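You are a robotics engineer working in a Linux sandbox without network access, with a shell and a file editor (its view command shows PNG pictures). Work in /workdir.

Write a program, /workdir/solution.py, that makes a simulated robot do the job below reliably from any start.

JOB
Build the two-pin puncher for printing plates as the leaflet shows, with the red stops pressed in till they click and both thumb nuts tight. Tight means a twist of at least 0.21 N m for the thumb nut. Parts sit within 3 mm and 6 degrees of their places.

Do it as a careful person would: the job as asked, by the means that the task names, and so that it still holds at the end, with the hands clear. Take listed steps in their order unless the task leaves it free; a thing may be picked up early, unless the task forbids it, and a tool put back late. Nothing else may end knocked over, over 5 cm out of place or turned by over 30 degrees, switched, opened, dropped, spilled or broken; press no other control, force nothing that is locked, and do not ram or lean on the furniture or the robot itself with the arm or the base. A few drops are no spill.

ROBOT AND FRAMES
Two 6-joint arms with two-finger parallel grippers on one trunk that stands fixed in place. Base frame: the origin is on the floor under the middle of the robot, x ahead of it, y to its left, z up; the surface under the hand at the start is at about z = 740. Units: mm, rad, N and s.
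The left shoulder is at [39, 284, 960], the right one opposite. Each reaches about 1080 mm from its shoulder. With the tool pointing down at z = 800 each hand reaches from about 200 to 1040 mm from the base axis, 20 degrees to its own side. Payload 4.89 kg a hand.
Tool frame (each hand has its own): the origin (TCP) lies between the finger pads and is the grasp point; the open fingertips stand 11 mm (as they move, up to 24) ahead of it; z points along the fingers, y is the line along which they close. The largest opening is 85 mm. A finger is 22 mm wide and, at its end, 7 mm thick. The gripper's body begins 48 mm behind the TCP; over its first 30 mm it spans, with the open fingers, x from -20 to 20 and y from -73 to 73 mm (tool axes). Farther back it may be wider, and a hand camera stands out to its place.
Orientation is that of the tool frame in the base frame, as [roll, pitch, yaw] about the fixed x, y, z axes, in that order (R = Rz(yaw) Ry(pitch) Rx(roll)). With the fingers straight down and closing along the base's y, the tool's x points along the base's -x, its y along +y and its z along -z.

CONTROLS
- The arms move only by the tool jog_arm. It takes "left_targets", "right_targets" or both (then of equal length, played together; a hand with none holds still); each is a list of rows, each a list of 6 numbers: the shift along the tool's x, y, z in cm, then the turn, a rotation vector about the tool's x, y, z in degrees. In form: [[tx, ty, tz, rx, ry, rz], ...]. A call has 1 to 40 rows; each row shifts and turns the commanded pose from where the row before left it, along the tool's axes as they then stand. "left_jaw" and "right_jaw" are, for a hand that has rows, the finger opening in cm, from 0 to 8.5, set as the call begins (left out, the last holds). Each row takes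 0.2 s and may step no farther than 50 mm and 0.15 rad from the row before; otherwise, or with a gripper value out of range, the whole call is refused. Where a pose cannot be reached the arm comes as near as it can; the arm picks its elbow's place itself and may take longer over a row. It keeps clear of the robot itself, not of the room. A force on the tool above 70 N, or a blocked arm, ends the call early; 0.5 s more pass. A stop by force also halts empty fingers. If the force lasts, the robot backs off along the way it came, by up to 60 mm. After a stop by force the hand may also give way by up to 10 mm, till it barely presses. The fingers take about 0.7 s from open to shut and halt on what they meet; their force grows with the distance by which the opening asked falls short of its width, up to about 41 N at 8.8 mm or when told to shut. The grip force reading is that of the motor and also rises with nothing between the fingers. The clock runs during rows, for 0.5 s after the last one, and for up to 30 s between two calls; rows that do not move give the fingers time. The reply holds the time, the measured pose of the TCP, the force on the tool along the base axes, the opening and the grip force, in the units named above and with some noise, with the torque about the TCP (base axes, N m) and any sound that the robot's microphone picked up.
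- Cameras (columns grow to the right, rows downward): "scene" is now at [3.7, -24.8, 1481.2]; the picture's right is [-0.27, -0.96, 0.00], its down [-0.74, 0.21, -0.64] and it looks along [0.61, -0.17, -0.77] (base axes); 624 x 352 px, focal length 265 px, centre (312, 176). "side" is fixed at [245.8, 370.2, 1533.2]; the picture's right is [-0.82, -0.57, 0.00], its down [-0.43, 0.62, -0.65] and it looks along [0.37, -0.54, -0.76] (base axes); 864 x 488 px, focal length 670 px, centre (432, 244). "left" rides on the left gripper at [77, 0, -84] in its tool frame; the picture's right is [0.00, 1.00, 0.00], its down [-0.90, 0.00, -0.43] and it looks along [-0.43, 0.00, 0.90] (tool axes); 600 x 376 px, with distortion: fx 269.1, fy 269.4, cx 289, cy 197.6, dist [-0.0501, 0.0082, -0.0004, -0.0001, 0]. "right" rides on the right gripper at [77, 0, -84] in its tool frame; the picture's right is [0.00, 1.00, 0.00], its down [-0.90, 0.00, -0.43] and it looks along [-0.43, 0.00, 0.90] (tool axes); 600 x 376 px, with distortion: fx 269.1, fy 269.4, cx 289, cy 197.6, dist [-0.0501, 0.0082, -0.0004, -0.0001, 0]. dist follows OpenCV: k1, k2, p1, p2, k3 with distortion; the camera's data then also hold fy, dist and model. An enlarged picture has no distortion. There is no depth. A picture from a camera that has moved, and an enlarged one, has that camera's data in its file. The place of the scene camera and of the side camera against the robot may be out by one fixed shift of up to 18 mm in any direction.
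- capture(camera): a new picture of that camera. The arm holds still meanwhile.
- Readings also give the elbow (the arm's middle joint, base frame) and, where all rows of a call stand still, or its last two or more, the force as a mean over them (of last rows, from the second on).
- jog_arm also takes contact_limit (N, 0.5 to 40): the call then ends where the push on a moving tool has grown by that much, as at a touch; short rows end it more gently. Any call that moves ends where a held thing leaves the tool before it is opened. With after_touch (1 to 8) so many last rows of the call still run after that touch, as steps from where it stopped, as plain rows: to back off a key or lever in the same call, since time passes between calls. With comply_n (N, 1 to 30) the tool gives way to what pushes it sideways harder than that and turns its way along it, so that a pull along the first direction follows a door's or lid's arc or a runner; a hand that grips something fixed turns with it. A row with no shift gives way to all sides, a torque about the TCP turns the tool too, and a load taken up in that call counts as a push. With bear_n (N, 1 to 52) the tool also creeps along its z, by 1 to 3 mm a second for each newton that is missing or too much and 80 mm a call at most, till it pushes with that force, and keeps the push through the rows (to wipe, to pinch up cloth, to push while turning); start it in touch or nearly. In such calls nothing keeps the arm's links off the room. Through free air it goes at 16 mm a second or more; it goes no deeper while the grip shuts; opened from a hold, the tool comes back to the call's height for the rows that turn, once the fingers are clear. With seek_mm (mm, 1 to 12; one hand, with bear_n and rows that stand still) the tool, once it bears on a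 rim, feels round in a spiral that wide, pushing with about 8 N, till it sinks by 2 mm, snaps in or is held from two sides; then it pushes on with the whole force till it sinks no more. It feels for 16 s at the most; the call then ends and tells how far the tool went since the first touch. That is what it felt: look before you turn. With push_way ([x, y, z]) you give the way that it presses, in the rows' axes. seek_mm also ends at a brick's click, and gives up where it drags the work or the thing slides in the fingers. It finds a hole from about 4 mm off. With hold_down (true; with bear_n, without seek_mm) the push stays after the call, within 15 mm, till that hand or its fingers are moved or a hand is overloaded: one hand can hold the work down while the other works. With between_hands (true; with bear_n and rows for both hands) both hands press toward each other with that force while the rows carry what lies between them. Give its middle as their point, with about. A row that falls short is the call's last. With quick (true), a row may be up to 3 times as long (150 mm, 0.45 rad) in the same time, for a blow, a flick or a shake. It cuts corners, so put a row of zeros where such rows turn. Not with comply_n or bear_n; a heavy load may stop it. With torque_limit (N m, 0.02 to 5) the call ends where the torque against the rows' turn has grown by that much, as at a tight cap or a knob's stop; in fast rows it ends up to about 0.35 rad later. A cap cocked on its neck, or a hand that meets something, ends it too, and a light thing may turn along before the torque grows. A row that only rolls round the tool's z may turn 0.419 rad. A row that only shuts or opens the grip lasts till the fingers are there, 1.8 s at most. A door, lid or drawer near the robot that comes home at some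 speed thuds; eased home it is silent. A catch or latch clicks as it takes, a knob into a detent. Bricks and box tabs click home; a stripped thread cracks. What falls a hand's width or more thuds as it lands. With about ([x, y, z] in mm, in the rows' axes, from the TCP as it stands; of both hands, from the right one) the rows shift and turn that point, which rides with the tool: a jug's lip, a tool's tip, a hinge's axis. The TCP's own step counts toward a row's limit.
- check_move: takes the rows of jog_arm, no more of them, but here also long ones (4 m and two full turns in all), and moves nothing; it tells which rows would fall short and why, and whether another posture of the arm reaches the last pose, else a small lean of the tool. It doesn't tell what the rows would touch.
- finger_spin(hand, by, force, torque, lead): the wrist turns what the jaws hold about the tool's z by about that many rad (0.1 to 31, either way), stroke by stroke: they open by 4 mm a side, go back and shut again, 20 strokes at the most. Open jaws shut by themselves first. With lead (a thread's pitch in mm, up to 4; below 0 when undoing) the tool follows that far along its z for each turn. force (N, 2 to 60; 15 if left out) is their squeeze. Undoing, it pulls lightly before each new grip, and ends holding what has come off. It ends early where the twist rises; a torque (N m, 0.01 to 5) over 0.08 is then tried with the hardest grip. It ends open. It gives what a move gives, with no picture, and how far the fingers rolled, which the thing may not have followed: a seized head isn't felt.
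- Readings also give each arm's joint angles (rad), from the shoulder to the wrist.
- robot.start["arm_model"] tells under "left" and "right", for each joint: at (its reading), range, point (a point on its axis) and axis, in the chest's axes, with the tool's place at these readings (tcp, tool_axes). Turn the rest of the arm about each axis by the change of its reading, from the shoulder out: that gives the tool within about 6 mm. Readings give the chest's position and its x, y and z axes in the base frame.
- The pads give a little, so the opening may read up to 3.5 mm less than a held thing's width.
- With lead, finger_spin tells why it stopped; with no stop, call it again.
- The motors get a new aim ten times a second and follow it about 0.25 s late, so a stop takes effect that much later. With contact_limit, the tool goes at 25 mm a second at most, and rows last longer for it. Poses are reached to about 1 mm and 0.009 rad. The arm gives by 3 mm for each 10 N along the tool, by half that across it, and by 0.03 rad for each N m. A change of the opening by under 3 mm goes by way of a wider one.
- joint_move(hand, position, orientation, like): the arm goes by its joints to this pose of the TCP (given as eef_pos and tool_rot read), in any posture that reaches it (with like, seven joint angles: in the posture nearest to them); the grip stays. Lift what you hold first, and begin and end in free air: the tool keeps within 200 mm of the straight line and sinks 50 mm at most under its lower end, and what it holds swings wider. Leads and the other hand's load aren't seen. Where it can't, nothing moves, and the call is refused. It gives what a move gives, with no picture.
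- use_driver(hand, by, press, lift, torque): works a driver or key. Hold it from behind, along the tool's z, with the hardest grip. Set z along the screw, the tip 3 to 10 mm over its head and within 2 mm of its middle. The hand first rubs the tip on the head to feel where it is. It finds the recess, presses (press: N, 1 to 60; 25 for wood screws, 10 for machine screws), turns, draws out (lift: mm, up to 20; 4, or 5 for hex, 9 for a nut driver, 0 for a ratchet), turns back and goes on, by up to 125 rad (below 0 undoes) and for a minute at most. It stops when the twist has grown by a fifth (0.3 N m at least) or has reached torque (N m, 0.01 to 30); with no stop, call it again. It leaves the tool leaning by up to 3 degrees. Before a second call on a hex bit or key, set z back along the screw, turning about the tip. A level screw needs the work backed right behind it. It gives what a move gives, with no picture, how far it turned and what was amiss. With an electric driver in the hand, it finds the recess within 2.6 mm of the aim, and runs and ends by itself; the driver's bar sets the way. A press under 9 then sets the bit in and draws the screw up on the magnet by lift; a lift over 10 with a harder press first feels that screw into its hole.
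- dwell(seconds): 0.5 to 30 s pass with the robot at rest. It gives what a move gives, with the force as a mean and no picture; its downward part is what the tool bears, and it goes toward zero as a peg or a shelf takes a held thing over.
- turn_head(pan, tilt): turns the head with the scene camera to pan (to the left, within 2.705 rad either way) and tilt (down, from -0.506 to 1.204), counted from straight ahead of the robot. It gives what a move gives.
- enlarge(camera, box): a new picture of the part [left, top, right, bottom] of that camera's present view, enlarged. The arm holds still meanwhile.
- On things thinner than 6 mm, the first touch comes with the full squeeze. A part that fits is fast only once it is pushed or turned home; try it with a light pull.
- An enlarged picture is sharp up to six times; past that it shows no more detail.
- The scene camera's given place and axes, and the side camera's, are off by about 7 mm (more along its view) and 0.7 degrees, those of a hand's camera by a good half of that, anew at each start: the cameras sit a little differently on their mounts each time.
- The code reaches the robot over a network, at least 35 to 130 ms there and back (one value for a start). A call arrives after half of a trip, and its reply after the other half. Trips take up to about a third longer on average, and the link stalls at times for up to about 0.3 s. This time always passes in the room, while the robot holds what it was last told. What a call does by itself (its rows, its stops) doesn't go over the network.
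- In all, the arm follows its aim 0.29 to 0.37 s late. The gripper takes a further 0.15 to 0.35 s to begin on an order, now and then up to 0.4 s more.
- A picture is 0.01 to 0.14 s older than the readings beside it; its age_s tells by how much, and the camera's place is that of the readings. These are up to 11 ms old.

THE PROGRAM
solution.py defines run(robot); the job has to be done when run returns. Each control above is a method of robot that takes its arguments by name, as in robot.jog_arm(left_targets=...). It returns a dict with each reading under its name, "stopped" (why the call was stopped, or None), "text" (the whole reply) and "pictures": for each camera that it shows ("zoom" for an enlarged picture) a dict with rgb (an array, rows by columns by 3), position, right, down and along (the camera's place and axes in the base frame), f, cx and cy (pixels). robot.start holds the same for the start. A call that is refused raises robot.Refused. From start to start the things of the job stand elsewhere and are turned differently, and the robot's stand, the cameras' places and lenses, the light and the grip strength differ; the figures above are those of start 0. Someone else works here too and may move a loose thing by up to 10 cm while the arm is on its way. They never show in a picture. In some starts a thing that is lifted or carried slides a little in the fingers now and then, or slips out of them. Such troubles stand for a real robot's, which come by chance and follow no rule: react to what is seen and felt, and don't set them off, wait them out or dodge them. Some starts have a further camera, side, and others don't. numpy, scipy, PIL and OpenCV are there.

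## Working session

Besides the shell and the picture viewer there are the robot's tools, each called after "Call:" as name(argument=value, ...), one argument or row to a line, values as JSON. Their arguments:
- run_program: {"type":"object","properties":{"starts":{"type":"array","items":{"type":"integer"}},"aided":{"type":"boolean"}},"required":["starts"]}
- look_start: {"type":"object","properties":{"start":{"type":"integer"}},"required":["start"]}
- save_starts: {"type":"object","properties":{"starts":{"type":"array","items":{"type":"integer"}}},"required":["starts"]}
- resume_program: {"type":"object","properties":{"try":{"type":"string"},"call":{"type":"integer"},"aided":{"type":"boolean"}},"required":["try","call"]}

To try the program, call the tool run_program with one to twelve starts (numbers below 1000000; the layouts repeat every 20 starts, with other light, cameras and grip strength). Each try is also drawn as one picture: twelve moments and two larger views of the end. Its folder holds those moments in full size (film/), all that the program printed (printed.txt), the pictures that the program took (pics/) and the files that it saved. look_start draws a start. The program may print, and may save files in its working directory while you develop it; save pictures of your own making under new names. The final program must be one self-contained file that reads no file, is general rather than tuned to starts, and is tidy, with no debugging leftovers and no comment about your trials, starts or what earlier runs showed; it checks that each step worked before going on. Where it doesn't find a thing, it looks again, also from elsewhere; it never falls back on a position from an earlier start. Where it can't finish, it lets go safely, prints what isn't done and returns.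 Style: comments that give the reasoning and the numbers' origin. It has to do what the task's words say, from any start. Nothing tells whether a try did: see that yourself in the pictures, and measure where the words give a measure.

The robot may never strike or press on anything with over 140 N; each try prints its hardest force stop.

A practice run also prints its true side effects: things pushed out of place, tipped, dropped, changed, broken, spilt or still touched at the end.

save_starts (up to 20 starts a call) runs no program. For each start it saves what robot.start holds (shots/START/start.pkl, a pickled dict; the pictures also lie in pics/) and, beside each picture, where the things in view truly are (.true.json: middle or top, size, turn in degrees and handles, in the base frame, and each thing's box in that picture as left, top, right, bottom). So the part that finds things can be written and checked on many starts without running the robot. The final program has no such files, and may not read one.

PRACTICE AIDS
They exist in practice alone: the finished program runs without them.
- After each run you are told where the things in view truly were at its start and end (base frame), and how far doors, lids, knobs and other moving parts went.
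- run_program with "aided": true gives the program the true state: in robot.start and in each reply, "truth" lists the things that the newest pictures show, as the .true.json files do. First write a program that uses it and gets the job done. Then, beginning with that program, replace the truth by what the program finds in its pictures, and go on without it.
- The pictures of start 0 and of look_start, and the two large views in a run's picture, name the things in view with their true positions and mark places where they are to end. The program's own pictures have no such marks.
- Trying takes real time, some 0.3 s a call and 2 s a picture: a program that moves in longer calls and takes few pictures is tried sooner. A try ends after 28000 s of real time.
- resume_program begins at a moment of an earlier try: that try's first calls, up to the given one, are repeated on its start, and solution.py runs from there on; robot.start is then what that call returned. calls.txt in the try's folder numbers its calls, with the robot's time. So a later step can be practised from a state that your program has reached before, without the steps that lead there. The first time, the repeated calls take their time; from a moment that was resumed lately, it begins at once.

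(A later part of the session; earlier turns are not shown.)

```bash
cd /workdir && cat src/50_calib.py src/55_find.py src/57_room.py src/58_load.py src/60_bench.py; cat build.sh dev/brief.py dev/lib.py
```

```text
def calibrate(views, mount, body, T, known):
    """Find how a camera truly sits on its hand, from pictures of one resting body.

    One mount and, unless it is `known`, one place of the body on the table have
    to explain all the views. At first they disagree by many mm, so each is
    fitted on its own to learn which pixels show which edge. Returns the mount,
    the body's pose and the median miss in mm.
    """
    def varied(x):
        return mount @ pose(x[:3], x[3:6] / 300), T if known else twisted(T, x[6:] * (1, 1, 0.01) @ ON_TABLE)

    def misses(x):
        tried, S = varied(x)
        out = []
        for view, (points, uv, normals) in zip(views, matches):
            view.place(tried)
            out.append(((uv - view.project(apply(S, points))) * normals).sum(1)
                       / view.pixels_per_mm(S[:3, 3]))
        return np.concatenate(out)

    def merit(depth):
        for view in views:
            view.place(mount @ pose(depth * EZ))
        return sum(v.best_shift(*v.edges(body, T)[1:], 16 * v.pixels_per_mm(T[:3, 3]))[1] for v in views)

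    # The camera is off most along its view, which changes the size of what it sees.
    mount = mount @ pose(max(np.arange(-15, 16, 3), key=merit) * EZ)
    for search, reach in ((16, 1.5), (6, 1.0), (0, 0.8), (0, 0.5), (0, 0.4), (0, 0.4)):
        matches = []
        for view in views:
            view.place(mount)
            S = T
            if search:
                S = fit(view, body, S, ON_TABLE, search)[0]
                S = fit(view, body, S, np.eye(6)[[0, 1, 2, 5]])[0]
            points, uv, normals = view.edges(body, S)
            offset = view.nearest_edges(uv, normals, max(1.5, reach * view.pixels_per_mm(S[:3, 3])))
            ok = np.isfinite(offset)
            matches.append((apply(inv(S), points[ok]), (uv + offset[:, None] * normals)[ok], normals[ok]))
        for scale in (3 * reach, reach / 3) if search else (reach / 3,):
            miss = misses(np.zeros(9))
            J = np.array([miss - misses(0.01 * x) for x in np.eye(9)]).T / 0.01
            mount, T = varied(robust_step(J, miss, scale))
    return mount, T, np.median(abs(misses(np.zeros(9))))

# ---------------------------------------------------------- finding things

def stencils(shape, cell, yaw):
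    """Weights for a shape's widest top face and for a band round it, on a level grid."""
    n = int((shape.radius + 10) / cell)
    xy = cell * np.stack(np.mgrid[-n:n + 1, -n:n + 1], -1) @ upright((0, 0, 0), yaw)[:2, :2]
    if shape.boxes:
        out = (abs(xy) - shape.boxes[0][:2]).max(-1)
        # A knob or a stud hides some of both.
        counts = np.all([norm(xy - p[:2]) > p[2] + 8 for p in shape.posts], 0)
    else:
        out = norm(xy) - shape.radius
        counts = np.all([norm(xy) > h[2] + 1 for h in shape.holes], 0)
    face = counts * np.clip(0.5 - (out + 1) / cell, 0, 1)
    band = counts * np.clip(1.5 - abs(out - 1.5 - cell) / cell, 0, 1)
    return face / face.sum(), band / band.sum()


def facing(views, kind, T):
    """A long part's pose, finer and the right way round, which only its holes tell."""
    def shown(view):
        return view.inside(view.project(apply(T, kind.shape.outline(1e3 * EZ)[0]))).mean()

    ways = [[fit(view, body_of(kind), T @ upright((0, 0, 0), turn), ON_TABLE, 8)
             for view in sorted(views, key=shown)[::-1][:2]] for turn in (0, np.pi)]
    return max(ways, key=lambda fits: sum(share for _, share in fits))[0][0]


def sweep(views, kind, area, taken=()):
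    """Where things of this kind stand between two corners, the surest first.

    All pictures are laid out at the height of its top face. There they agree:
    the face has its colour and a band round it the ground's. The band counts
    twice, so the rim of something larger or a picture on a leaflet scores little.
    Places within the `taken` solids are left out.
    """
    shape = kind.shape
    cell = 4.0 if shape.boxes else 2.0
    size = tuple(np.ceil((area[1] - area[0]) / cell).astype(int))
    corner = np.r_[area[0], kind.foot + shape.face]
    sums = sum(v.spread(np.dstack([v.colours[kind.colour], v.colours[kind.ground], np.ones_like(v.colours['table'])]),
                        corner, cell, size) for v in views)
    shares = cv2.split(sums / np.maximum(sums[..., 2:], 0.5))
    best, yaws = np.zeros(size), np.zeros(size)
    for yaw in np.radians(np.arange(0, 180, 2.5)) if shape.boxes else [0.0]:
        face, band = (cv2.filter2D(share, -1, weights, borderType=cv2.BORDER_CONSTANT)
                      for share, weights in zip(shares, stencils(shape, cell, yaw)))
        score = face * band ** 2
        yaws[score > best] = yaw
        best = np.maximum(best, score)
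    found = []
    while best.max() > kind.least:
        at = np.unravel_index(best.argmax(), size)
        T = upright((*(corner[:2] + cell * np.array(at)), kind.foot), yaws[at])
        if all(other.distance(apply(inv(S), [T[:3, 3] + 10 * EZ]))[0] > 6 for other, S in taken):
            found.append(facing(views, kind, T) if shape.boxes else T)
        cv2.circle(best, (int(at[1]), int(at[0])), int(shape.radius / cell) + 4, 0, -1)
    return found


# --------------------------------------------------------- what is in the way

class Room:
    """The other things on the table, as far as the pictures can't rule them out.

    A ray that meets the table or a known part has gone through air, and things
    are solid from the table up. What no ray clears counts as 290 mm high, a
    little over the leaflets, which are the tallest things here.
    """

    CELL, LEVELS = 5.0, np.arange(10, 300, 10)

    def __init__(self, views, solids):
        size = tuple(((AREA[1] - AREA[0]) / self.CELL).astype(int))
        clear = []
        for view in views:
            mask = view.colours['table'].copy()
            for shape, T in solids:
                uv = view.project(apply(T, shape.corners))
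                if view.inside(uv, -150).any():
                    outline = cv2.convexHull(uv.astype(np.int32))
                    cv2.fillConvexPoly(mask, outline, 1)
                    cv2.polylines(mask, [outline], True, 1, 15)
            clear.append(cv2.erode(mask, np.ones((3, 3), np.uint8)))
        free = np.zeros(size, bool)
        free[:int(150 / self.CELL)] = True  # the floor between robot and table
        self.gaps = []
        for level in self.LEVELS:
            for view, mask in zip(views, clear):
                free |= view.spread(mask, np.r_[AREA[0], TABLE + level], self.CELL, size) > 0.9
            self.gaps.append(self.CELL * (cv2.distanceTransform(free.astype(np.uint8), cv2.DIST_L2, 5) - 0.5))
        self.gaps = np.array(self.gaps + [np.full(size, 1e3)])

    def gap(self, points):
        """How far sideways each point is from anything that comes up to 10 mm under it."""
        cell = np.c_[(points[:, 2] - TABLE) / 10 - 2, (points[:, :2] - AREA[0]) / self.CELL + 0.5]
        return self.gaps[tuple(np.clip(cell.astype(int), 0, np.array(self.gaps.shape) - 1).T)]


def hand_hull(opening):
    """Slices of points through the fingers (the first six), gripper and camera, in the tool frame.

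    A finger is 7 mm thick at its end and 24 from 22 mm up, where its links begin.
    """
    lead, pad = tip_lead(opening), opening / 2
    slices = [(0, 11, pad, pad + thick, lead - back)
              for back, thick in ((0, 7), (11, 7), (22, 24), (33, 24), (45, 33), (58, 38))]
    slices += [(0, 20, 8, 73, -48), (0, 20, 8, 73, -65), (0, 40, 8, 60, -85), (0, 45, 8, 45, -120),
               (0, 50, 8, 50, -170), (85, 30, 4, 30, -65), (85, 30, 4, 30, -105)]
    return np.array([[(x + i * hx, side * y, z) for i in (-1, 0, 1) for side in (-1, 1)
                      for y in np.linspace(inner, outer, 4)] for x, hx, inner, outer, z in slices])


def crowding(slices, room, solids, margin):
    """A cost that grows as slices of points come nearer than `margin` to anything."""
    points = slices.reshape(-1, 3)
    gap = room.gap(points) if room else np.full(len(points), margin)
    for shape, T in solids:
        if norm(points[0] - T[:3, 3]) < shape.radius + 180:
            gap = np.minimum(gap, shape.distance(apply(inv(T), points)))
    return (np.maximum(margin - gap.reshape(len(slices), -1).min(1), 0) ** 2).sum()


def load_hull(load):
    """Two more such slices, for the top and the bottom of a held part."""
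    grid = np.array(list(itertools.product(np.linspace(-1, 1, 8), np.linspace(-1, 1, 3), [1])))
    return apply(load.grip, [grid * corner for corner in load.kind.shape.corners[-2:]])


class Load:
    """A held part, with its pose in the tool frame and its edges as first seen there."""

    def __init__(self, kind, view, T):
        self.kind, self.origin, self.grip = kind, T, inv(view.tcp) @ T
        points, uv, normals = view.edges(body_of(kind), T)
        scale = view.pixels_per_mm(T[:3, 3])
        offsets = view.nearest_edges(uv, normals, 0.5 * scale) / scale
        seen = np.isfinite(offsets)
        self.points, self.normals = apply(inv(T), points[seen]), normals[seen]
        self.offsets = self.normals * offsets[seen, None]

    def follow(self, view):
        """Allow for a slide in the fingers; returns how far the part moved in the picture.

        The camera rides with the part, so its edges keep their pixels unless it
        slid. Depth is uncertain by half a mm, so a change in depth alone is ignored.
        """
        def edges(T):
            points = apply(T, self.points)
            return points, view.project(points) + scale * self.offsets, self.normals

        before, axes = view.tcp @ self.grip, view.tcp[:3, :3].T
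        scale = view.pixels_per_mm(before[:3, 3])
        # Between flat pads a part can tip only round the line of their closing; a knob can also turn.
        tipping = axes[1:3 if self.kind is BAR else 2]
        any_way = np.vstack([np.c_[axes, 0 * axes], np.c_[0 * tipping, tipping]])
        downward = np.c_[[EZ, axes[1]], np.zeros((2, 3))]
        # Its weight pulls it down, so that account wins unless another fits clearly better.
        T, share = fit_edges(view, edges, before, downward, 10, 1)
        other, better = fit_edges(view, edges, before, any_way, 7, 3)
        if better > share + 0.08:
            T, share = other, better
        moved = np.percentile(norm(edges(T)[1] - edges(before)[1]), 80) / scale
        note('INHAND', (inv(view.tcp) @ T - self.grip)[:3, 3], np.degrees(turn_between(self.grip, inv(view.tcp) @ T))[1:], 'px', round(moved, 2), round(share, 2))
        if share > 0.45 and moved > 0.4:
            self.grip = inv(view.tcp) @ T
        return moved


# ------------------------------------------------- the bench and its survey

class Part(NamedTuple):
    kind: Kind
    pose: np.ndarray


class Bench:
    """What is known of the table, and how the hands get about over it."""

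    HIGH = TABLE + 330  # the fingertips clear the leaflets by 50 mm

    def __init__(self, robot):
        self.hands = [Hand(robot, side) for side in ('left', 'right')]
        self.room, self.base, self.loose = None, None, []
        self.built = []  # the mounted parts, with their poses in the base's frame

    def body(self):
        return body_of(BASE) + [(part.kind.shape, part.pose) for part in self.built]

    def solids(self, but=None):
        mounted = [] if self.base is None else [(shape, self.base @ T) for shape, T in self.body()]
        return mounted + [(part.kind.shape, part.pose) for part in self.loose if part is not but]

    # Getting about

    def park(self, hand):
        """Out to the hand's own side, where the other has the whole table to itself."""
        spot = hand_down((340, 640 * hand.outward, self.HIGH))
        if flat_distance(hand.aim, spot) > 20:
            self.travel(hand, spot, 85)

    def use(self, hand):
        self.park(self.hands[hand is self.hands[0]])

    def travel(self, hand, goal, opening=None, drop=0):
        """Go to a pose by the shortest route that is clear, the last `drop` mm straight down."""
        hull = hand_hull(opening or hand.opening)
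        if hand.load:
            hull = np.vstack([hull, load_hull(hand.load)])
        above, solids = shifted(goal, drop * EZ), self.solids()

        def lifted(T, height, back):
            lowest = apply(T, hull)[..., 2].min()
            return hand.within_reach(shifted(T, (-back, 0, max(0, TABLE + height - lowest))))

        def cost(route):
            path = hand.way(route, 25)
            if min(map(hand.spare_reach, path)) < min(5, hand.spare_reach(hand.aim) - 1):
                return np.inf
            return len(path) + sum(crowding(apply(T, hull), self.room, solids, 20) for T in path)

        # Over the loose parts, over the puncher, over the gumming unit, over everything;
        # drawn back toward the robot, a route goes round a leaflet.
        ways = itertools.product((45, 80, 145, 220, 315), (0, 90)) if self.room else [(315, 0)]
        routes = [[lifted(hand.aim, height, 0), lifted(hand.aim, height, back),
                   lifted(above, height, back), lifted(above, height, 0), above] for height, back in ways]
        if self.room:
            routes.append([above])
        for route in sorted(routes, key=cost)[:4]:
            if cost(route) < np.inf and hand.can_go(*route, goal):
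                note('  route', round(cost(route)))
                return hand.go(*route, goal, jaw=opening)
        raise Trouble(f'the {hand.side} hand has no way to {np.round(goal[:3, 3])}')

    def vantage(self, hand, point, turn=0.0, lean=0.0, offset=(0, -50, 280)):
        """Go where the camera has the point at `offset` in its own axes; false if it can't.

        What is out of reach or blocked gives way to a leaning look from afar.
        """
        other = self.hands[hand is self.hands[0]]
        for ease in np.linspace(0, 1, 5):
            T = hand_down(point, hand.heading(hand_down(point)) + turn * (1 - ease), lean + (0.5 - lean) * ease)
            T = shifted(T, point - apply(T @ hand.mount, offset))
            if (hand.spare_reach(T) > 15 and flat_distance(T, other.aim) > 300
                    and not crowding(apply(T, hand_hull(85)), self.room, self.solids(), 20)):
                self.travel(hand, T)
                return True
        return False

    # Finding things

    def survey(self):
        """Pictures of the whole table from above, each spot in two or more of them."""
        for hand, rows in zip(self.hands, ((500, 250, 0), (-500, -250))):
            self.use(hand)
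            hand.survey = []
            for i, y in enumerate(rows):
                for x in (350, 520, 690, 860)[::(1, -1)[i % 2]]:
                    # Leaning the camera forward makes up for what the arm can't reach.
                    tried = (hand_down((x - 300 * lean, y, self.HIGH), 0, lean) for lean in np.arange(0, 1, 0.05))
                    goal = next(T for T in tried if hand.spare_reach(T) > 15)
                    hand.go(goal, jaw=85) if hand.survey else self.travel(hand, goal, 85)
                    # The part of the picture that looks nearly straight down, twice enlarged.
                    hand.survey.append(hand.enlarge(np.tile(hand.middle, 2) + (-150, -158, 150, 30)))

    def views(self):
        return [view for hand in self.hands for view in hand.survey]

    def find_base(self):
        found = sweep(self.views(), BASE, AREA)
        if not found:
            raise Trouble('the base is not to be seen')
        self.base = found[0]
        self.room = Room(self.views(), self.solids())

    def calibrate_cameras(self):
        """Learn each hand camera's place from views of the bare base, the nearer arm first."""
        middle, known = apply(self.base, (0, 0, 20)), False
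        for hand in sorted(self.hands, key=lambda h: -h.spare_reach(hand_down(middle))):
            self.use(hand)
            # Yaws and leans far apart, and the base in different parts of the picture.
            looks = ((0, -0.3, (0, 0, 300)), (-1.5, 0, (60, 0, 280)), (0.4, 0.25, (-70, 0, 300)),
                     (1.5, 0, (50, -30, 270)), (1.3, -0.3, (-60, 0, 330)))
            views = [hand.look(apply(self.base, BASE.shape.corners))
                     for look in looks if self.vantage(hand, middle, *look)]
            if len(views) < 3:
                continue
            mount, base, miss = calibrate(views, hand.mount, body_of(BASE), self.base, known)
            note('CAL', hand.side, len(views), base[:3, 3], np.degrees(yaw_of(base)), miss, (inv(stated_mount()) @ mount)[:3, 3])
            if not miss < 0.5:
                raise Trouble(f'the {hand.side} camera\'s views of the base disagree by {miss:.1f} mm')
            hand.mount, hand.calibrated, self.base, known = mount, True, base, True
            for view in hand.survey:
                view.place(mount)

    def see_base(self, hand, search, turns=(0,)):
        """The base's pose by one picture, how far that moves a stud, and how well it fits."""
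        view = hand.look(apply(self.base, BASE.shape.corners), 8 + search)
        cover = [(hand.load.kind.shape, hand.tcp @ hand.load.grip)] if hand.load else []
        T, share = max((fit(view, self.body(), self.base @ upright((0, 0, 0), turn), ON_TABLE, search, cover)
                        for turn in turns), key=lambda found: found[1])
        moved = norm(apply(T, NUT.seats) - apply(self.base, NUT.seats)).max()
        note('BASE', T[:3, 3] - self.base[:3, 3], 'moved', round(moved, 2), round(share, 2))
        return T, moved, share

    def base_in_place(self, hand):
        """A glance from close by, which may be 2 mm out."""
        _, moved, share = self.see_base(hand, 5)
        return share > 0.4 and moved < 3

    def find_base_again(self, hand):
        if self.vantage(hand, apply(self.base, (0, 0, 20))):
            # First where it was; then up to 10 cm away and turned.
            for search, turns in ((5, (0,)), (110, np.radians(range(-30, 31, 3))), (5, (0,))):
                T, moved, share = self.see_base(hand, search, turns)
                if share > 0.5 and moved > 1.2:  # less than that is the one picture's own error
                    self.base = T
                if share > 0.5 and search == 5:
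                    return
        raise Trouble('the base is not where it was')

    def wanted(self, kind):
        return len(kind.seats) - sum(part.kind is kind for part in self.built)

    def find_parts(self):
        self.loose = []
        for kind in SEARCH_ORDER:
            if self.wanted(kind):
                found = sweep(self.views(), kind, AREA, self.solids())
                self.loose += [Part(kind, T) for T in found[:self.wanted(kind)]]
        self.room = Room(self.views(), self.solids())
        note('TRUTH', [(t['name'], t['centre'], t['tilt']) for v in TRUTHS for t in v if t.get('tilt')][-3:]); TRUTHS.clear()
        note('FOUND', [(p.kind.name, *np.round(p.pose[:2, 3]).astype(int).tolist()) for p in self.loose])

#!/bin/sh
# ./build.sh [extra file]: the library plus an experiment, or the whole program
cd /workdir
if [ -n "$1" ]; then cat src/[1-5]*.py "$@" > solution.py; else cat src/*.py > solution.py; fi
python3 -m py_compile solution.py
import sys,re,glob
# brief.py run [all]: one line per part
for d in sorted(glob.glob(f'/workdir/runs/{sys.argv[1]}*')):
    print('##',d.split('/')[-1]); line=''
    for l in open(d+'/trace.txt'):
        l=re.sub(r'np\.float64\(([^)]*)\)',r'\1',l.rstrip()); l=re.sub(r'\s+',' ',l).replace('[ ','[').replace(' ]',']')
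        if l.startswith('====='): print(line); m=re.match(r'===== (.*?) (left|right) cost (\S+) lean (\S+)',l); line=f'{m[1][-6:]} {m[2][0]} c{m[3]} l{m[4]}'
        elif l.startswith('INHAND'): line+=' IH'+l[6:]
        elif l.startswith('DEPTH'): line+=' D'+l[6:]
        elif l.startswith('PLACED'): line+=' P'+l[l.index('['):]
        elif l.startswith('TROUBLE'): line+=' !!'+l[8:]
    print(line)
import glob,sys,os
for f in sorted(glob.glob('/workdir/src/[1-5]*.py')): exec(open(f).read())
def load(run):
    d=sorted(glob.glob(f"/workdir/runs/{run}*"))[0]; P=sorted(glob.glob(d+'/pics/*_zoom.png'),key=lambda f:int(os.path.basename(f).split('_')[0])); K=sorted(glob.glob(d+'/v*.pkl'),key=lambda f:int(os.path.basename(f)[1:-4])); out={}
    for p,k in zip(P[-len(K):],K):
        m=pickle.load(open(k,'rb')); m['png']=p; out[int(os.path.basename(k)[1:-4])]=m
    return out
def view(m):
    pic=dict(m['pic'],rgb=cv2.imread(m['png'])[...,::-1].copy()); return View(pic,m['tcp'],m['mount'],m['green'] if 'green' in m else table_tint(cv2.imread(os.path.dirname(m['png'])+f'/000_{m["side"]}.png')[...,::-1]))
def draw(v,*bodies,g=0.7):
    im=(255*(v.rgb[:376,:600,::-1]/255.)**g).astype(np.uint8).copy()
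    for (b,T),col in zip(bodies,itertools.cycle([(0,0,255),(255,0,255),(255,255,0)])):
        for u in v.edges(b,T)[1]: im[min(im.shape[0]-1,int(round(u[1]))),min(im.shape[1]-1,int(round(u[0])))]=col
    out=np.zeros((376,600,3),np.uint8); out[:im.shape[0],:im.shape[1]]=im
    return out
def sheet(ims,cols=2,name='/workdir/pics/a.png',scale=1):
    ims=list(ims)
    while len(ims)%cols: ims.append(np.zeros_like(ims[0]))
    im=np.vstack([np.hstack(ims[i:i+cols]) for i in range(0,len(ims),cols)])
    cv2.imwrite(name,cv2.resize(im,None,fx=scale,fy=scale,interpolation=cv2.INTER_AREA))
import json
NAMES={'punch base':'base','punch die':'die','back stop':'stop','spacer':'spacer','guide plate':'plate','thumb nut':'nut','die spring':'spring','punch pin':'pin','press bar':'bar'}
def truth(s):
    out={}
    for f in glob.glob(f'/workdir/shots/{s}/pics/*.true.json'):
        for t in json.load(open(f))['things']: out[(t['name'],tuple(t['centre']))]=t
    return list(out.values())
def parts(s):
    return [(NAMES[t['name']],upright((*t['centre'][:2],t['foot_top_z'][0]),np.radians(t['yaw']))) for t in truth(s) if t['name'] in NAMES]
def survey(s):
    M=load(f'{14 if s<10 else 15:03d}_start{s}' if s else '014_start0')
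    return [M[k] for k in sorted(M)]
def views_of(s,cal=True):
    M=pickle.load(open('/workdir/dev/mounts.pkl','rb')).get(s,{}); out=[]
    for m in survey(s)[:20]:
        v=view(m); v.side=m['side']
        if cal and m['side'] in M: v.place(M[m['side']])
        out.append(v)
    return out
```

Call:
run_program(
  starts=[10,13,1,2,3,5,6,7,8,9,11,12],
  aided=true,
)

```text
start 10: the program ran to its end; ended at 1626 s after 442 calls; force stops 0; side effects: none; picture: runs/018_start10/film.png
truly, at the start (base frame, mm): punch base middle [570.0, -90.0, 770.0], turned -90.0 degrees; guide plate middle [722.0, -125.0, 746.0], turned -84.0 degrees; punch die middle [445.0, -192.0, 750.0], turned 142.0 degrees; spacer middle [411.0, 70.0, 747.0], turned -47.0 degrees; die spring middle [442.0, -129.0, 752.0], turned 129.0 degrees; punch pin middle [760.0, 239.0, 766.0], turned -26.0 degrees; punch die middle [503.0, 67.0, 750.0], turned 152.0 degrees; spacer middle [651.0, -84.0, 747.0], turned 0.0 degrees; die spring middle [561.0, -338.0, 752.0], turned 3.0 degrees; punch pin middle [788.0, -100.0, 766.0], turned -20.0 degrees; press bar middle [639.0, -474.0, 760.0], turned -33.0 degrees; back stop middle [707.0, 147.0, 780.0], turned 76.0 degrees; thumb nut middle [464.0, -37.0, 747.0], turned 171.0 degrees; back stop middle [698.0, 108.0, 780.0], turned 76.0 degrees; thumb nut middle [378.0, -179.0, 747.0], turned 110.0 degrees; pin block middle [693.0, 89.0, 759.0], turned -104.0 degrees
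truly, at the end (base frame, mm): punch base middle [570.0, -90.0, 770.0], turned -90.0 degrees; guide plate middle [571.0, -90.0, 781.0], turned -90.0 degrees; punch die middle [558.0, -139.0, 760.0], turned 141.0 degrees; spacer middle [587.0, -185.0, 767.0], turned -62.0 degrees; die spring middle [558.0, -40.0, 796.0], turned 143.0 degrees; punch pin middle [558.0, -40.0, 803.0], turned -56.0 degrees; punch die middle [557.0, -40.0, 760.0], turned 121.0 degrees; spacer middle [587.0, 5.0, 767.0], turned 14.0 degrees; die spring middle [558.0, -140.0, 796.0], turned 19.0 degrees; punch pin middle [558.0, -140.0, 803.0], turned -56.0 degrees; press bar middle [559.0, -90.0, 840.0], turned -90.0 degrees; back stop middle [584.0, -68.0, 763.0], turned 121.0 degrees; thumb nut middle [587.0, 5.0, 795.0], turned 143.0 degrees; back stop middle [584.0, -112.0, 763.0], turned 136.0 degrees; thumb nut middle [587.0, -185.0, 795.0], turned 81.0 degrees; knurled knob middle [553.0, 715.0, 849.0], turned -90.0 degrees
truly, parts that move: brown box left lid wing turns from 90 (shut) to 0 (open) degrees: 0 at the start, 0 to 0 on the way, 0 at the end; brown box lid flap turns from 90 (shut) to 0 (open) degrees: 0 at the start, 0 to 0 on the way, 0 at the end; brown box right lid wing turns from 90 (shut) to 0 (open) degrees: 0 at the start, 0 to 0 on the way, 0 at the end

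start 13: the simulator could not run this start; take another

start 1: the program ran to its end; ended at 725 s after 251 calls; force stops 0; side effects: none; picture: runs/018_start1/film.png
truly, at the start (base frame, mm): punch base middle [520.0, -67.0, 770.0], turned 24.0 degrees; guide plate middle [782.0, -83.0, 746.0], turned -79.0 degrees; punch die middle [597.0, 78.0, 750.0], turned -21.0 degrees; spacer middle [687.0, -165.0, 747.0], turned 38.0 degrees; die spring middle [641.0, -293.0, 752.0], turned -179.0 degrees; punch pin middle [688.0, 17.0, 766.0], turned -65.0 degrees; punch die middle [473.0, 217.0, 750.0], turned -68.0 degrees; spacer middle [502.0, 83.0, 747.0], turned -126.0 degrees; die spring middle [799.0, -419.0, 752.0], turned -59.0 degrees; punch pin middle [771.0, 112.0, 766.0], turned -94.0 degrees; press bar middle [749.0, -401.0, 760.0], turned -90.0 degrees; back stop middle [678.0, 281.0, 780.0], turned 122.0 degrees; thumb nut middle [517.0, -261.0, 747.0], turned -139.0 degrees; back stop middle [700.0, 247.0, 780.0], turned 122.0 degrees; thumb nut middle [467.0, -384.0, 747.0], turned -53.0 degrees; pin block middle [710.0, 230.0, 759.0], turned -58.0 degrees
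truly, at the end (base frame, mm): punch base middle [520.0, -67.0, 770.0], turned 24.0 degrees; guide plate middle [782.0, -83.0, 746.0], turned -79.0 degrees; punch die middle [479.0, -98.0, 760.0], turned 4.0 degrees; spacer middle [687.0, -165.0, 747.0], turned 38.0 degrees; die spring middle [641.0, -293.0, 752.0], turned -179.0 degrees; punch pin middle [688.0, 17.0, 766.0], turned -65.0 degrees; punch die middle [570.0, -58.0, 760.0], turned -89.0 degrees; spacer middle [502.0, 83.0, 747.0], turned -126.0 degrees; die spring middle [799.0, -419.0, 752.0], turned -59.0 degrees; punch pin middle [771.0, 112.0, 766.0], turned -94.0 degrees; press bar middle [749.0, -401.0, 760.0], turned -90.0 degrees; back stop middle [520.0, 72.0, 747.0], turned 172.0 degrees; thumb nut middle [517.0, -261.0, 747.0], turned -139.0 degrees; back stop middle [494.0, -63.0, 763.0], turned -139.0 degrees; thumb nut middle [467.0, -384.0, 747.0], turned -53.0 degrees; knurled knob middle [603.0, 555.0, 849.0], turned -90.0 degrees
truly, parts that move: brown box left lid wing turns from 90 (shut) to 0 (open) degrees: 0 at the start, 0 to 0 on the way, 0 at the end; brown box lid flap turns from 90 (shut) to 0 (open) degrees: 0 at the start, 0 to 0 on the way, 0 at the end
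the die is not where it was seen
the red stop slipped out of the left hand
no loose red stop is to be seen

start 2: the program ran to its end; ended at 709 s after 237 calls; force stops 0; side effects: pp guide is still touched; picture: runs/018_start2/film.png
truly, at the start (base frame, mm): punch base middle [496.0, -40.0, 770.0], turned -137.0 degrees; guide plate middle [670.0, -130.0, 746.0], turned -88.0 degrees; punch die middle [646.0, 224.0, 750.0], turned 121.0 degrees; spacer middle [405.0, 118.0, 747.0], turned 106.0 degrees; die spring middle [541.0, -358.0, 752.0], turned -129.0 degrees; punch pin middle [784.0, 135.0, 766.0], turned -149.0 degrees; punch die middle [645.0, 141.0, 750.0], turned 128.0 degrees; spacer middle [735.0, 4.0, 747.0], turned -126.0 degrees; die spring middle [748.0, -106.0, 752.0], turned 145.0 degrees; punch pin middle [604.0, 143.0, 766.0], turned 39.0 degrees; press bar middle [440.0, -360.0, 760.0], turned 108.0 degrees; back stop middle [712.0, 176.0, 780.0], turned 85.0 degrees; thumb nut middle [585.0, -201.0, 747.0], turned 118.0 degrees; back stop middle [709.0, 136.0, 780.0], turned 85.0 degrees; thumb nut middle [527.0, -196.0, 747.0], turned 31.0 degrees; red roller middle [630.0, 310.0, 767.0], turned 0.0 degrees
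truly, at the end (base frame, mm): punch base middle [496.0, -40.0, 770.0], turned -137.0 degrees; guide plate middle [494.0, -43.0, 934.0], turned -152.0 degrees; punch die middle [525.0, 3.0, 760.0], turned 5.0 degrees; spacer middle [438.0, -118.0, 767.0], turned 94.0 degrees; die spring middle [541.0, -358.0, 752.0], turned -129.0 degrees; punch pin middle [784.0, 135.0, 766.0], turned -149.0 degrees; punch die middle [451.0, -66.0, 760.0], turned 97.0 degrees; spacer middle [577.0, 12.0, 767.0], turned -156.0 degrees; die spring middle [748.0, -106.0, 752.0], turned 145.0 degrees; punch pin middle [604.0, 143.0, 766.0], turned 39.0 degrees; press bar middle [440.0, -360.0, 760.0], turned 108.0 degrees; back stop middle [490.0, -65.0, 763.0], turned 23.0 degrees; thumb nut middle [585.0, -201.0, 747.0], turned 118.0 degrees; back stop middle [522.0, -35.0, 763.0], turned 128.0 degrees; thumb nut middle [527.0, -196.0, 747.0], turned 31.0 degrees; pin block middle [707.0, 115.0, 759.0], turned -95.0 degrees
truly, parts that move: brown box left lid wing turns from 90 (shut) to 0 (open) degrees: 0 at the start, 0 to 0 on the way, 0 at the end
the base is not where it was

start 3: the program ran to its end; ended at 1502 s after 431 calls; force stops 0; side effects: none; picture: runs/018_start3/film.png
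truly, at the start (base frame, mm): punch base middle [620.0, -40.0, 770.0], turned -90.0 degrees; guide plate middle [789.0, -10.0, 746.0], turned 92.0 degrees; punch die middle [669.0, 226.0, 750.0], turned 173.0 degrees; spacer middle [600.0, 203.0, 747.0], turned 41.0 degrees; die spring middle [506.0, -56.0, 752.0], turned 179.0 degrees; punch pin middle [415.0, 177.0, 766.0], turned 162.0 degrees; punch die middle [645.0, 121.0, 750.0], turned -12.0 degrees; spacer middle [682.0, 267.0, 747.0], turned 151.0 degrees; die spring middle [532.0, -182.0, 752.0], turned 96.0 degrees; punch pin middle [701.0, 6.0, 766.0], turned 136.0 degrees; press bar middle [806.0, -315.0, 760.0], turned 81.0 degrees; back stop middle [770.0, 259.0, 780.0], turned 96.0 degrees; thumb nut middle [724.0, -249.0, 747.0], turned -157.0 degrees; back stop middle [774.0, 219.0, 780.0], turned 96.0 degrees; thumb nut middle [608.0, -224.0, 747.0], turned 144.0 degrees; red roller middle [680.0, 360.0, 767.0], turned 0.0 degrees
truly, at the end (base frame, mm): punch base middle [620.0, -40.0, 770.0], turned -90.0 degrees; guide plate middle [622.0, -40.0, 781.0], turned -90.0 degrees; punch die middle [608.0, -90.0, 760.0], turned 158.0 degrees; spacer middle [637.0, 55.0, 767.0], turned 41.0 degrees; die spring middle [607.0, -90.0, 796.0], turned 163.0 degrees; punch pin middle [608.0, 10.0, 803.0], turned 147.0 degrees; punch die middle [609.0, 10.0, 760.0], turned -12.0 degrees; spacer middle [637.0, -135.0, 767.0], turned 120.0 degrees; die spring middle [608.0, 10.0, 796.0], turned 110.0 degrees; punch pin middle [608.0, -90.0, 803.0], turned 121.0 degrees; press bar middle [609.0, -40.0, 840.0], turned 90.0 degrees; back stop middle [634.0, -62.0, 763.0], turned -9.0 degrees; thumb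 nut middle [637.0, 55.0, 795.0], turned -156.0 degrees; back stop middle [634.0, -18.0, 763.0], turned -39.0 degrees; thumb nut middle [637.0, -135.0, 795.0], turned 131.0 degrees; brown box left lid wing middle [362.0, -645.0, 741.0], turned to 0.0 degrees (shut 90.0, open 0.0)
truly, parts that move: brown box left lid wing turns from 90 (shut) to 0 (open) degrees: 0 at the start, 0 to 0 on the way, 0 at the end; brown box lid flap turns from 90 (shut) to 0 (open) degrees: 0 at the start, 0 to 0 on the way, 0 at the end

start 5: the simulator could not run this start; take another

start 6: the simulator could not run this start; take another

start 7: the program ran to its end; ended at 1994 s after 568 calls; force stops 0; side effects: none; picture: runs/018_start7/film.png
truly, at the start (base frame, mm): punch base middle [610.0, -13.0, 770.0], turned 103.0 degrees; guide plate middle [823.0, -57.0, 746.0], turned -91.0 degrees; punch die middle [666.0, 244.0, 750.0], turned 112.0 degrees; spacer middle [764.0, -21.0, 747.0], turned -169.0 degrees; die spring middle [464.0, -207.0, 752.0], turned -119.0 degrees; punch pin middle [833.0, 90.0, 766.0], turned 178.0 degrees; punch die middle [728.0, 50.0, 750.0], turned 54.0 degrees; spacer middle [670.0, -176.0, 747.0], turned -164.0 degrees; die spring middle [885.0, -61.0, 752.0], turned 80.0 degrees; punch pin middle [617.0, 273.0, 766.0], turned -64.0 degrees; press bar middle [806.0, -380.0, 760.0], turned -168.0 degrees; back stop middle [864.0, 284.0, 780.0], turned 67.0 degrees; thumb nut middle [555.0, -302.0, 747.0], turned 83.0 degrees; back stop middle [848.0, 247.0, 780.0], turned 67.0 degrees; thumb nut middle [704.0, -225.0, 747.0], turned -63.0 degrees; red roller middle [730.0, 360.0, 767.0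], turned 0.0 degrees
truly, at the end (base frame, mm): punch base middle [609.0, -11.0, 770.0], turned 103.0 degrees; guide plate middle [608.0, -11.0, 781.0], turned 103.0 degrees; punch die middle [633.0, -57.0, 760.0], turned 62.0 degrees; spacer middle [614.0, -108.0, 767.0], turned -174.0 degrees; die spring middle [609.0, 41.0, 796.0], turned -108.0 degrees; punch pin middle [609.0, 40.0, 803.0], turned 175.0 degrees; punch die middle [610.0, 40.0, 760.0], turned 56.0 degrees; spacer middle [572.0, 78.0, 767.0], turned -152.0 degrees; die spring middle [632.0, -57.0, 796.0], turned 107.0 degrees; punch pin middle [632.0, -57.0, 803.0], turned -96.0 degrees; press bar middle [621.0, -8.0, 840.0], turned -77.0 degrees; back stop middle [601.0, -36.0, 763.0], turned 6.0 degrees; thumb nut middle [614.0, -108.0, 795.0], turned 63.0 degrees; back stop middle [591.0, 7.0, 763.0], turned 155.0 degrees; thumb nut middle [572.0, 78.0, 795.0], turned -61.0 degrees; brown box left lid wing middle [412.0, -645.0, 741.0], turned to 0.0 degrees (shut 90.0, open 0.0)
truly, parts that move: brown box left lid wing turns from 90 (shut) to 0 (open) degrees: 0 at the start, 0 to 0 on the way, 0 at the end; brown box lid flap turns from 90 (shut) to 0 (open) degrees: 0 at the start, 0 to 0 on the way, 0 at the end; brown box right lid wing turns from 90 (shut) to 0 (open) degrees: 0 at the start, 0 to 0 on the way, 0 at the end
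the die slipped out of the left hand
the thumb nut slipped out of the right hand

start 8: the simulator could not run this start; take another

start 9: the program ran to its end; ended at 1634 s after 446 calls; force stops 0; side effects: none; picture: runs/018_start9/film.png
truly, at the start (base frame, mm): punch base middle [620.0, -140.0, 770.0], turned -90.0 degrees; guide plate middle [769.0, -196.0, 746.0], turned -119.0 degrees; punch die middle [797.0, 22.0, 750.0], turned -33.0 degrees; spacer middle [509.0, -75.0, 747.0], turned -106.0 degrees; die spring middle [733.0, -50.0, 752.0], turned 102.0 degrees; punch pin middle [530.0, 91.0, 766.0], turned -142.0 degrees; punch die middle [625.0, 140.0, 750.0], turned -75.0 degrees; spacer middle [478.0, 6.0, 747.0], turned -177.0 degrees; die spring middle [628.0, -470.0, 752.0], turned 71.0 degrees; punch pin middle [769.0, 85.0, 766.0], turned -19.0 degrees; press bar middle [718.0, -529.0, 760.0], turned 98.0 degrees; back stop middle [706.0, 178.0, 780.0], turned 90.0 degrees; thumb nut middle [575.0, -444.0, 747.0], turned -147.0 degrees; back stop middle [706.0, 138.0, 780.0], turned 90.0 degrees; thumb nut middle [500.0, -154.0, 747.0], turned -9.0 degrees; red roller middle [680.0, 260.0, 767.0], turned 0.0 degrees
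truly, at the end (base frame, mm): punch base middle [620.0, -140.0, 770.0], turned -90.0 degrees; guide plate middle [621.0, -140.0, 781.0], turned -90.0 degrees; punch die middle [608.0, -90.0, 760.0], turned -85.0 degrees; spacer middle [637.0, -235.0, 767.0], turned -140.0 degrees; die spring middle [608.0, -191.0, 796.0], turned 108.0 degrees; punch pin middle [609.0, -90.0, 803.0], turned -150.0 degrees; punch die middle [608.0, -190.0, 760.0], turned -106.0 degrees; spacer middle [637.0, -45.0, 767.0], turned -176.0 degrees; die spring middle [608.0, -89.0, 796.0], turned 104.0 degrees; punch pin middle [608.0, -190.0, 803.0], turned 116.0 degrees; press bar middle [608.0, -139.0, 840.0], turned 90.0 degrees; back stop middle [634.0, -162.0, 763.0], turned -75.0 degrees; thumb nut middle [637.0, -45.0, 795.0], turned -138.0 degrees; back stop middle [634.0, -118.0, 763.0], turned -165.0 degrees; thumb nut middle [637.0, -235.0, 795.0], turned -46.0 degrees; knurled knob middle [603.0, 665.0, 849.0], turned -90.0 degrees
truly, parts that move: brown box left lid wing turns from 90 (shut) to 0 (open) degrees: 0 at the start, 0 to 0 on the way, 0 at the end; brown box lid flap turns from 90 (shut) to 0 (open) degrees: 0 at the start, 0 to 0 on the way, 0 at the end; brown box right lid wing turns from 90 (shut) to 0 (open) degrees: 0 at the start, 0 to 0 on the way, 0 at the end

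start 11: the simulator could not run this start; take another

start 12: the simulator could not run this start; take another
```

```bash
cd /workdir; ls runs | grep 018; for s in 13 5 6 8 11 12; do ls runs/018_start$s 2>/dev/null | wc -l; tail -2 runs/018_start$s/trace.txt 2>/dev/null | cut -c1-200; done; free -m; df -h /workdir | tail -1
```

```text
018_start1
018_start10
018_start11
018_start12
018_start13
018_start2
018_start3
018_start5
018_start6
018_start7
018_start8
018_start9
30
  route 12
  #56 t113 l jog 14r -> [ 601.6 -134.4  928.6] e[-0.2  0.7 -0.1] w85.0 g0 F[-1.  0.  0.] 
34
  #63 t173 r jog 7r -> [485.6 141.9 983.4] e[ 0.9  0.3 -0.1] w85.1 g0 F[-1. -0.  0.] 
  #64 pic
34
TRUTH []
FOUND [('guide plate', 818, 28), ('press bar', 531, -314), ('red stop', 838, 274), ('red stop', 828, 314), ('die', 696, 318), ('die', 650, 232), ('spring', 802, -180), ('spring', 746, -158), ('spacer'
34
  #63 t131 r jog 7r -> [660.6  49.7 983.1] e[ 1.2 -0.2 -0.4] w85.3 g0 F[-1. -0. -1.] 
  #64 pic
34
  #62 t118 l jog 7r -> [579.8 -43.9 984.2] e[-0.2 -0.9  0.7] w85.2 g0 F[ 0. -0.  0.] 
  #63 pic
24
  #41 t62 r jog 8r jaw=8.5 -> [ 350.7 -247.8 1069.2] e[ 0.7  2.2 -0.8] w85.3 g0 F[ 1. -0.  0.] 
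  #42 pic
               total        used        free      shared  buff/cache   available
Mem:            3987         287        3787          13          72        3699
Swap:              0           0           0
/dev/vda        252G  2.3G   79G   3% /
```

```bash
cd /workdir && for s in 1 2 7; do python3 dev/brief.py 018_start$s/ | cut -c1-260; done; grep -h TRUTH runs/018_start{1,2,7}/trace.txt
```

```text
## calls.txt
## calls.txt
## calls.txt
TRUTH []
TRUTH []
TRUTH [('back stop', [520.0, 72.0, 747.0], 91), ('back stop', [520.0, 72.0, 747.0], 91), ('back stop', [520.0, 72.0, 747.0], 91)]
TRUTH []
TRUTH []
TRUTH []
TRUTH [('guide plate', [609.0, -12.0, 781.0], 5), ('guide plate', [609.0, -12.0, 781.0], 5), ('guide plate', [609.0, -12.0, 781.0], 5)]Traceback (most recent call last):
  File "/workdir/dev/brief.py", line 5, in <module>
    for l in open(d+'/trace.txt'):
             ~~~~^^^^^^^^^^^^^^^^
NotADirectoryError: [Errno 20] Not a directory: '/workdir/runs/018_start1/calls.txt/trace.txt'
Traceback (most recent call last):
  File "/workdir/dev/brief.py", line 5, in <module>
    for l in open(d+'/trace.txt'):
             ~~~~^^^^^^^^^^^^^^^^
NotADirectoryError: [Errno 20] Not a directory: '/workdir/runs/018_start2/calls.txt/trace.txt'
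Traceback (most recent call last):
  File "/workdir/dev/brief.py", line 5, in <module>
    for l in open(d+'/trace.txt'):
             ~~~~^^^^^^^^^^^^^^^^
NotADirectoryError: [Errno 20] Not a directory: '/workdir/runs/018_start7/calls.txt/trace.txt'
```

```bash
cd /workdir && (dmesg 2>/dev/null | grep -i -E "oom|killed" | tail -8); sed -i "s#glob.glob(f'/workdir/runs/{sys.argv\[1\]}\*')#glob.glob(f'/workdir/runs/{sys.argv[1]}'+('' if 'start' in sys.argv[1] else '*'))#" dev/brief.py; for s in 1 2 7; do python3 dev/brief.py 018_start$s | cut -c1-300; done
```

```text
## 018_start1

die l c42 l0 !!the die is not where it was seen
die r c47 l0 IH [0. -0.03 0.01] [0. 0.] px 0.03 0.91 D[-0.38 -0.47 -0.1] P[-0.41 -0.18 -0.92] 0.81
die r c45 l0 IH [0. 0. -0.03] [0. -0.] px 0.02 0.9 D[0.02 0.35 -0.1] P[0.57 0.32 -0.59] 0.82
d stop l c209 l24 IH [0.09 -0.02 0.21] [-0. 0.] px 0.23 0.84 D[0.2 -0.04 0.05] snap P[-0.58 -0.26 -0.73] 0.82
d stop l c245 l8 !!the red stop slipped out of the left hand !!no loose red stop is to be seen
## 018_start2

die l c53 l0 IH [-0. -0.01 -0.01] [0. 0.] px 0.02 0.93 D[0.4 -0.09 8.7] D[0.24 -0.1 -0.8] P[0.03 0.22 -1.04] 0.81
die l c71 l8 IH [-0. 0.01 -0.] [0. 0.] px 0.01 0.93 D[0.01 -0.59 8.4] D[-0.39 -0.36 -0.88] P[0.44 -0.95 -0.93] 0.81
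d stop l c45 l0 IH [0. 0.04 0.03] [-0. 0.] px 0.05 0.94 D[0.15 -0.29 5.8] D[-0.03 -0.6 -0.2] snap P[-0.23 -0.45 -0.39] 0.9
d stop l c61 l0 IH [0. 0.01 0.11] [0. -0.] px 0.08 0.81 D[0.01 0.5 6.1] D[-0.12 1. 0.2] snap P[-0.37 0.32 -1.31] 0.87
spacer l c38 l0 IH [-0. 0.02 -0.01] [0. -0.] px 0.03 0.86 D[-0.1 0.42 27.6] D[0.11 -0.91 -0.5] P[-0.29 -0.86 -0.3] 0.79
spacer r c144 l24 IH [0. 0.01 0.01] [-0. -0.] px 0.02 0.92 D[-0.44 0.45 -0.25] P[-0.35 -0.15 -0.09] 0.8
 plate r c6 l0 !!the base is not where it was
## 018_start7

die l c42 l0 IH [0. -0. 0.02] [0. -0.] px 0.02 0.96 D[-0.08 -0.18 8.2] D[0.21 -0.43 -0.4] P[-0.13 -0.26 -0.41] 0.79
die l c43 l0 !!the die slipped out of the left hand
die l c48 l0 IH [-0. 0.01 -0.01] [-0. -0.] px 0.01 0.94 D[-0.33 0.46 0.1] P[0.58 0.26 -0.8] 0.76
d stop l c49 l0 IH [0. 0.04 -0.07] [0. -0.] px 0.07 0.89 D[-0.18 -0.1 -0.3] snap P[-0.16 0.06 -0.34] 0.93
d stop l c116 l8 IH [0.03 -0.01 0.2] [0. -0.] px 0.17 0.79 D[0.42 -0.11 -0.32] snap P[-0.13 -0.99 -1.67] 0.92
spacer l c38 l0 IH [-0. -0.01 0.01] [-0. -0.] px 0.01 0.91 D[-0.24 0.75 27.5] D[0.26 -0.17 -0.3] P[0.25 -0.3 0.03] 0.79
spacer l c40 l0 IH [-0. 0.01 0.01] [0. 0.] px 0.01 0.86 D[0.45 -0.02 -0.2] P[0.52 -0.02 -0.01] 0.77
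 plate r c52 l0 IH [-0. -0.03 -0.01] [-0. -0.] px 0.04 0.95 D[0.69 -0.41 0.2] P[0.75 -0.61 -0.65] 0.76
mb nut r c22 l0 !!the thumb nut slipped out of the right hand
mb nut l c27 l0 IH [0. -0.04 0.02] [-0. -0.] px 0.04 0.86 D[-0.22 0.1 7.69] P[0.25 -0.27 6.66] 0.83 P[0.25 -0.07 2.63] 0.77 P[0.32 -0.42 -0.65] 0.8
mb nut r c27 l0 IH [-0. 0.02 0.02] [0. 0.] px 0.03 0.93 D[0.53 -0.04 7.41] P[-0.18 -0.42 7.18] 0.9 P[-0.26 -0.39 3.32] 0.89 P[-0.24 -0.37 -0.2] 0.89 P[-0.38 -0.46 -0.41] 0.92
spring r c55 l0 IH [0. -0.01 0.14] [-0. -0.] px 0.11 0.9 D[0.82 0.22 1.1] P[1.5 0.24 -0.22] 0.88
spring r c106 l8 IH [0. -0.03 0.01] [-0. 0.] px 0.04 0.91 D[0.57 0.95 0.7] P[1.46 0.82 0.09] 0.95
pin l c17 l0 IH [-0. 0.06 -0.01] [0. -0.] px 0.08 0.73 D[-0.25 -0.72 0.5] P[0.58 -0.13 -0.97] 0.84
pin l c13 l0 IH [0. 0.18 0.86] [0. 0.] px 0.84 0.79 D[-0.66 -1.21 0.64] P[-0.42 -0.63 0.69] 0.87
ss bar r c10 l0 IH [0. 0.02 -0.03] [0. -0.] px 0.04 0.92 D[0.13 -0.48 0.1] P[-0.04 -0.22 0.01] 0.84
```

```bash
cd /workdir && grep -n -A22 "===== die left cost 42" runs/018_start1/trace.txt | cut -c1-200 | head -14; echo ...; grep -n -A30 "===== red stop left cost 245" runs/018_start1/trace.txt | cut -c1-220 | head -30; echo; tail -28 runs/018_start2/trace.txt | cut -c1-200
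```

```text
83:===== die left cost 42 lean 0 yaws [0.09 0.06] [596.  78.] spare [292, 260]
84-  route 10
85-  #64 t270 l jog 13r jaw=3.4 -> [595.7  78.  795.7] e[-0.3  0.  -1.5] w34.6 g0 F[-0.  0.  0.] 
86-  #65 pic
87-LOOK [10.86  6.27  0.  ] 0.02
88-TROUBLE the die is not where it was seen
89-  route 24
90-  #66 t278 l jog 17r jaw=8.5 -> [ 349.7  500.1 1071.5] e[-0.3  0.1  1.5] w85.1 g0 F[-0. -0. -0.] 
91-  #67 pic
92-  #68 t283 l jog 8r jaw=8.5 -> [ 520.5  499.6 1068.6] e[ 0.5 -0.4 -1.4] w85.1 g0 F[ 0. -1.  0.] 
93-  #69 pic
94-  #70 t287 l jog 8r jaw=8.5 -> [ 688.6  500.4 1069.5] e[-1.4  0.4 -0.5] w85.1 g0 F[ 0. -1.  0.] 
95-  #71 pic
96-  #72 t292 l jog 8r jaw=8.5 -> [ 860.6  500.6 1070.8] e[0.6 0.6 0.8] w85.1 g0 F[-0.  0. -0.] 
...
221:===== red stop left cost 245 lean 8 yaws [-1.09 -0.06] [678. 280.] spare [316, 300]
222-  route 5655
223-  #165 t594 l jog 25r jaw=2.8 -> [678.7 279.9 829.8] e[ 2.4 -3.   1.4] w28.4 g0 F[-0.  0.  1.] 
224-  #166 pic
225-LOOK [0.06 1.25 0.  ] 0.85
226-  #167 t598 l jog 4r -> [677.8 282.8 825.5] e[ 1.4 -1.4  1.1] w28.4 g0 F[0. 0. 0.] 
227-  #168 t601 l jog 6r -> [676.6 284.7 823. ] e[0.2 0.5 0.6] w28.4 g0 F[-1. -0.  0.] 
228-  #169 t604 l jog 6r -> [676.8 285.2 820.4] e[0.4 1.  0. ] w28.4 g0 F[ 0. -0.  0.] 
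229-  #170 t607 l jog 9r limit=4 -> [676.  284.6 806.6] e[-0.4  0.4  0.2] w28.4 g0 F[ 1.  1. -0.] 
230-  #171 t610 l jog 6r jaw=0 -> [676.  284.6 806.6] e[-0.4  0.4  0.2] w13.4 g45 F[ 0. -1.  0.] 
231-  #172 pic
232-GRIP [-0.14 -0.14  0.  ] [ 1.2  -0.19 36.3 ] 0.68
233-  #173 t615 l jog 6r -> [675.8 285.4 818.7] e[-0.6  1.2  0.3] w13.4 g45 F[-0.  1. -0.] 
234-  route 9493
235-  #174 t621 l jog 26r -> [462.7   8.3 853.2] e[0. 0. 0.] w0.0 g33 F[ 0. -0.  0.] heard: thud | stopped in row 16 (left hand): the held thing left the tool; the commanded pose is now the measured one
236-TROUBLE the red stop slipped out of the left hand
237-  route 23
238-  #175 t627 l jog 17r jaw=8.5 -> [ 350.7  501.5 1071.6] e[0.7 1.5 1.6] w85.0 g0 F[-0. -0.  1.] 
239-  #176 pic
240-  #177 t631 l jog 8r jaw=8.5 -> [ 520.   501.  1069.8] e[ 0.   1.  -0.2] w85.0 g0 F[-1. -1. -0.] 
241-  #178 pic
242-  #179 t636 l jog 8r jaw=8.5 -> [ 692.4  500.1 1068.2] e[ 2.4  0.1 -1.8] w85.0 g0 F[-0.  0.  0.] 
243-  #180 pic
244-  #181 t640 l jog 8r jaw=8.5 -> [ 861.8  498.9 1069.3] e[ 1.8 -1.1 -0.7] w85.0 g0 F[-0.  0. -0.] 
245-  #182 pic
246-  #183 t645 l jog 10r jaw=8.5 -> [ 861.   247.1 1069.3] e[ 1.  -2.9 -0.7] w85.0 g0 F[-1. -0. -1.] 
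247-  #184 pic
248-  #185 t650 l jog 8r jaw=8.5 -> [ 689.8  247.6 1071.5] e[-0.2 -2.4  1.5] w85.0 g0 F[ 0. -0. -0.] 
249-  #186 pic
250-  #187 t654 l jog 8r jaw=8.5 -> [ 520.4  251.2 1070. ] e[0.4 1.2 0. ] w85.0 g0 F[ 1. -0.  0.] 

  #184 pic
PLACED spacer [-0.35 -0.15 -0.09] 0.8
===== guide plate right cost 6 lean 0 yaws [1.35 0.27] [ 670.82 -129.61] spare [252, 347]
  route 15
  #185 t671 r jog 18r jaw=7 -> [ 670.5 -129.6  785.1] e[-0.3  0.   0.3] w70.4 g0 F[1. 0. 1.] 
  #186 pic
LOOK [-0.42  0.21  0.  ] 0.92
  #187 t675 r jog 4r -> [ 670.1 -128.7  780.6] e[-0.3  0.7 -0.2] w70.4 g0 F[1. 0. 0.] 
  #188 t677 r jog 5r -> [ 669.6 -129.8  778.3] e[-0.8 -0.4 -0.5] w70.4 g0 F[1. 1. 0.] 
  #189 t680 r jog 5r -> [ 670.1 -128.8  776.4] e[-0.3  0.6 -0.4] w70.4 g0 F[-1.  0. -0.] 
  #190 t683 r jog 9r limit=4 -> [ 669.8 -130.   762.1] e[-0.6 -0.6 -0.2] w70.4 g0 F[ 0.  0. -0.] 
  #191 t686 r jog 6r jaw=0 -> [ 670.  -130.   762.3] e[-0.4 -0.6  0. ] w56.0 g30 F[ 1. -0.  3.] 
  #192 pic
GRIP [-0.28 -0.62  0.  ] [ 0.11 -0.14 22.3 ] 0.83
  #193 t691 r jog 6r -> [ 669.7 -129.2  773.8] e[-0.7  0.2 -0.5] w56.0 g30 F[ 0. -0. -4.] 
  route 13
  #194 t697 r jog 15r -> [496.6 -40.5 834. ] e[-0.   0.2 -1.3] w56.0 g30 F[-1. -0. -5.] 
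  #195 pic
BASE [ 3.51 -1.48  0.  ] moved 6.88 0.49
  route 6
  #196 t703 r jog 6r -> [494.  -42.9 949.7] e[ 0.6  0.4 -0.8] w56.0 g30 F[-1. -0. -3.] 
  #197 pic
BASE [0. 0. 0.] moved 0.0 0.0
  #198 pic
BASE [ 36.26 -27.22   0.  ] moved 96.6 0.24
  #199 pic
BASE [0. 0. 0.] moved 0.0 0.0
TROUBLE the base is not where it was
```

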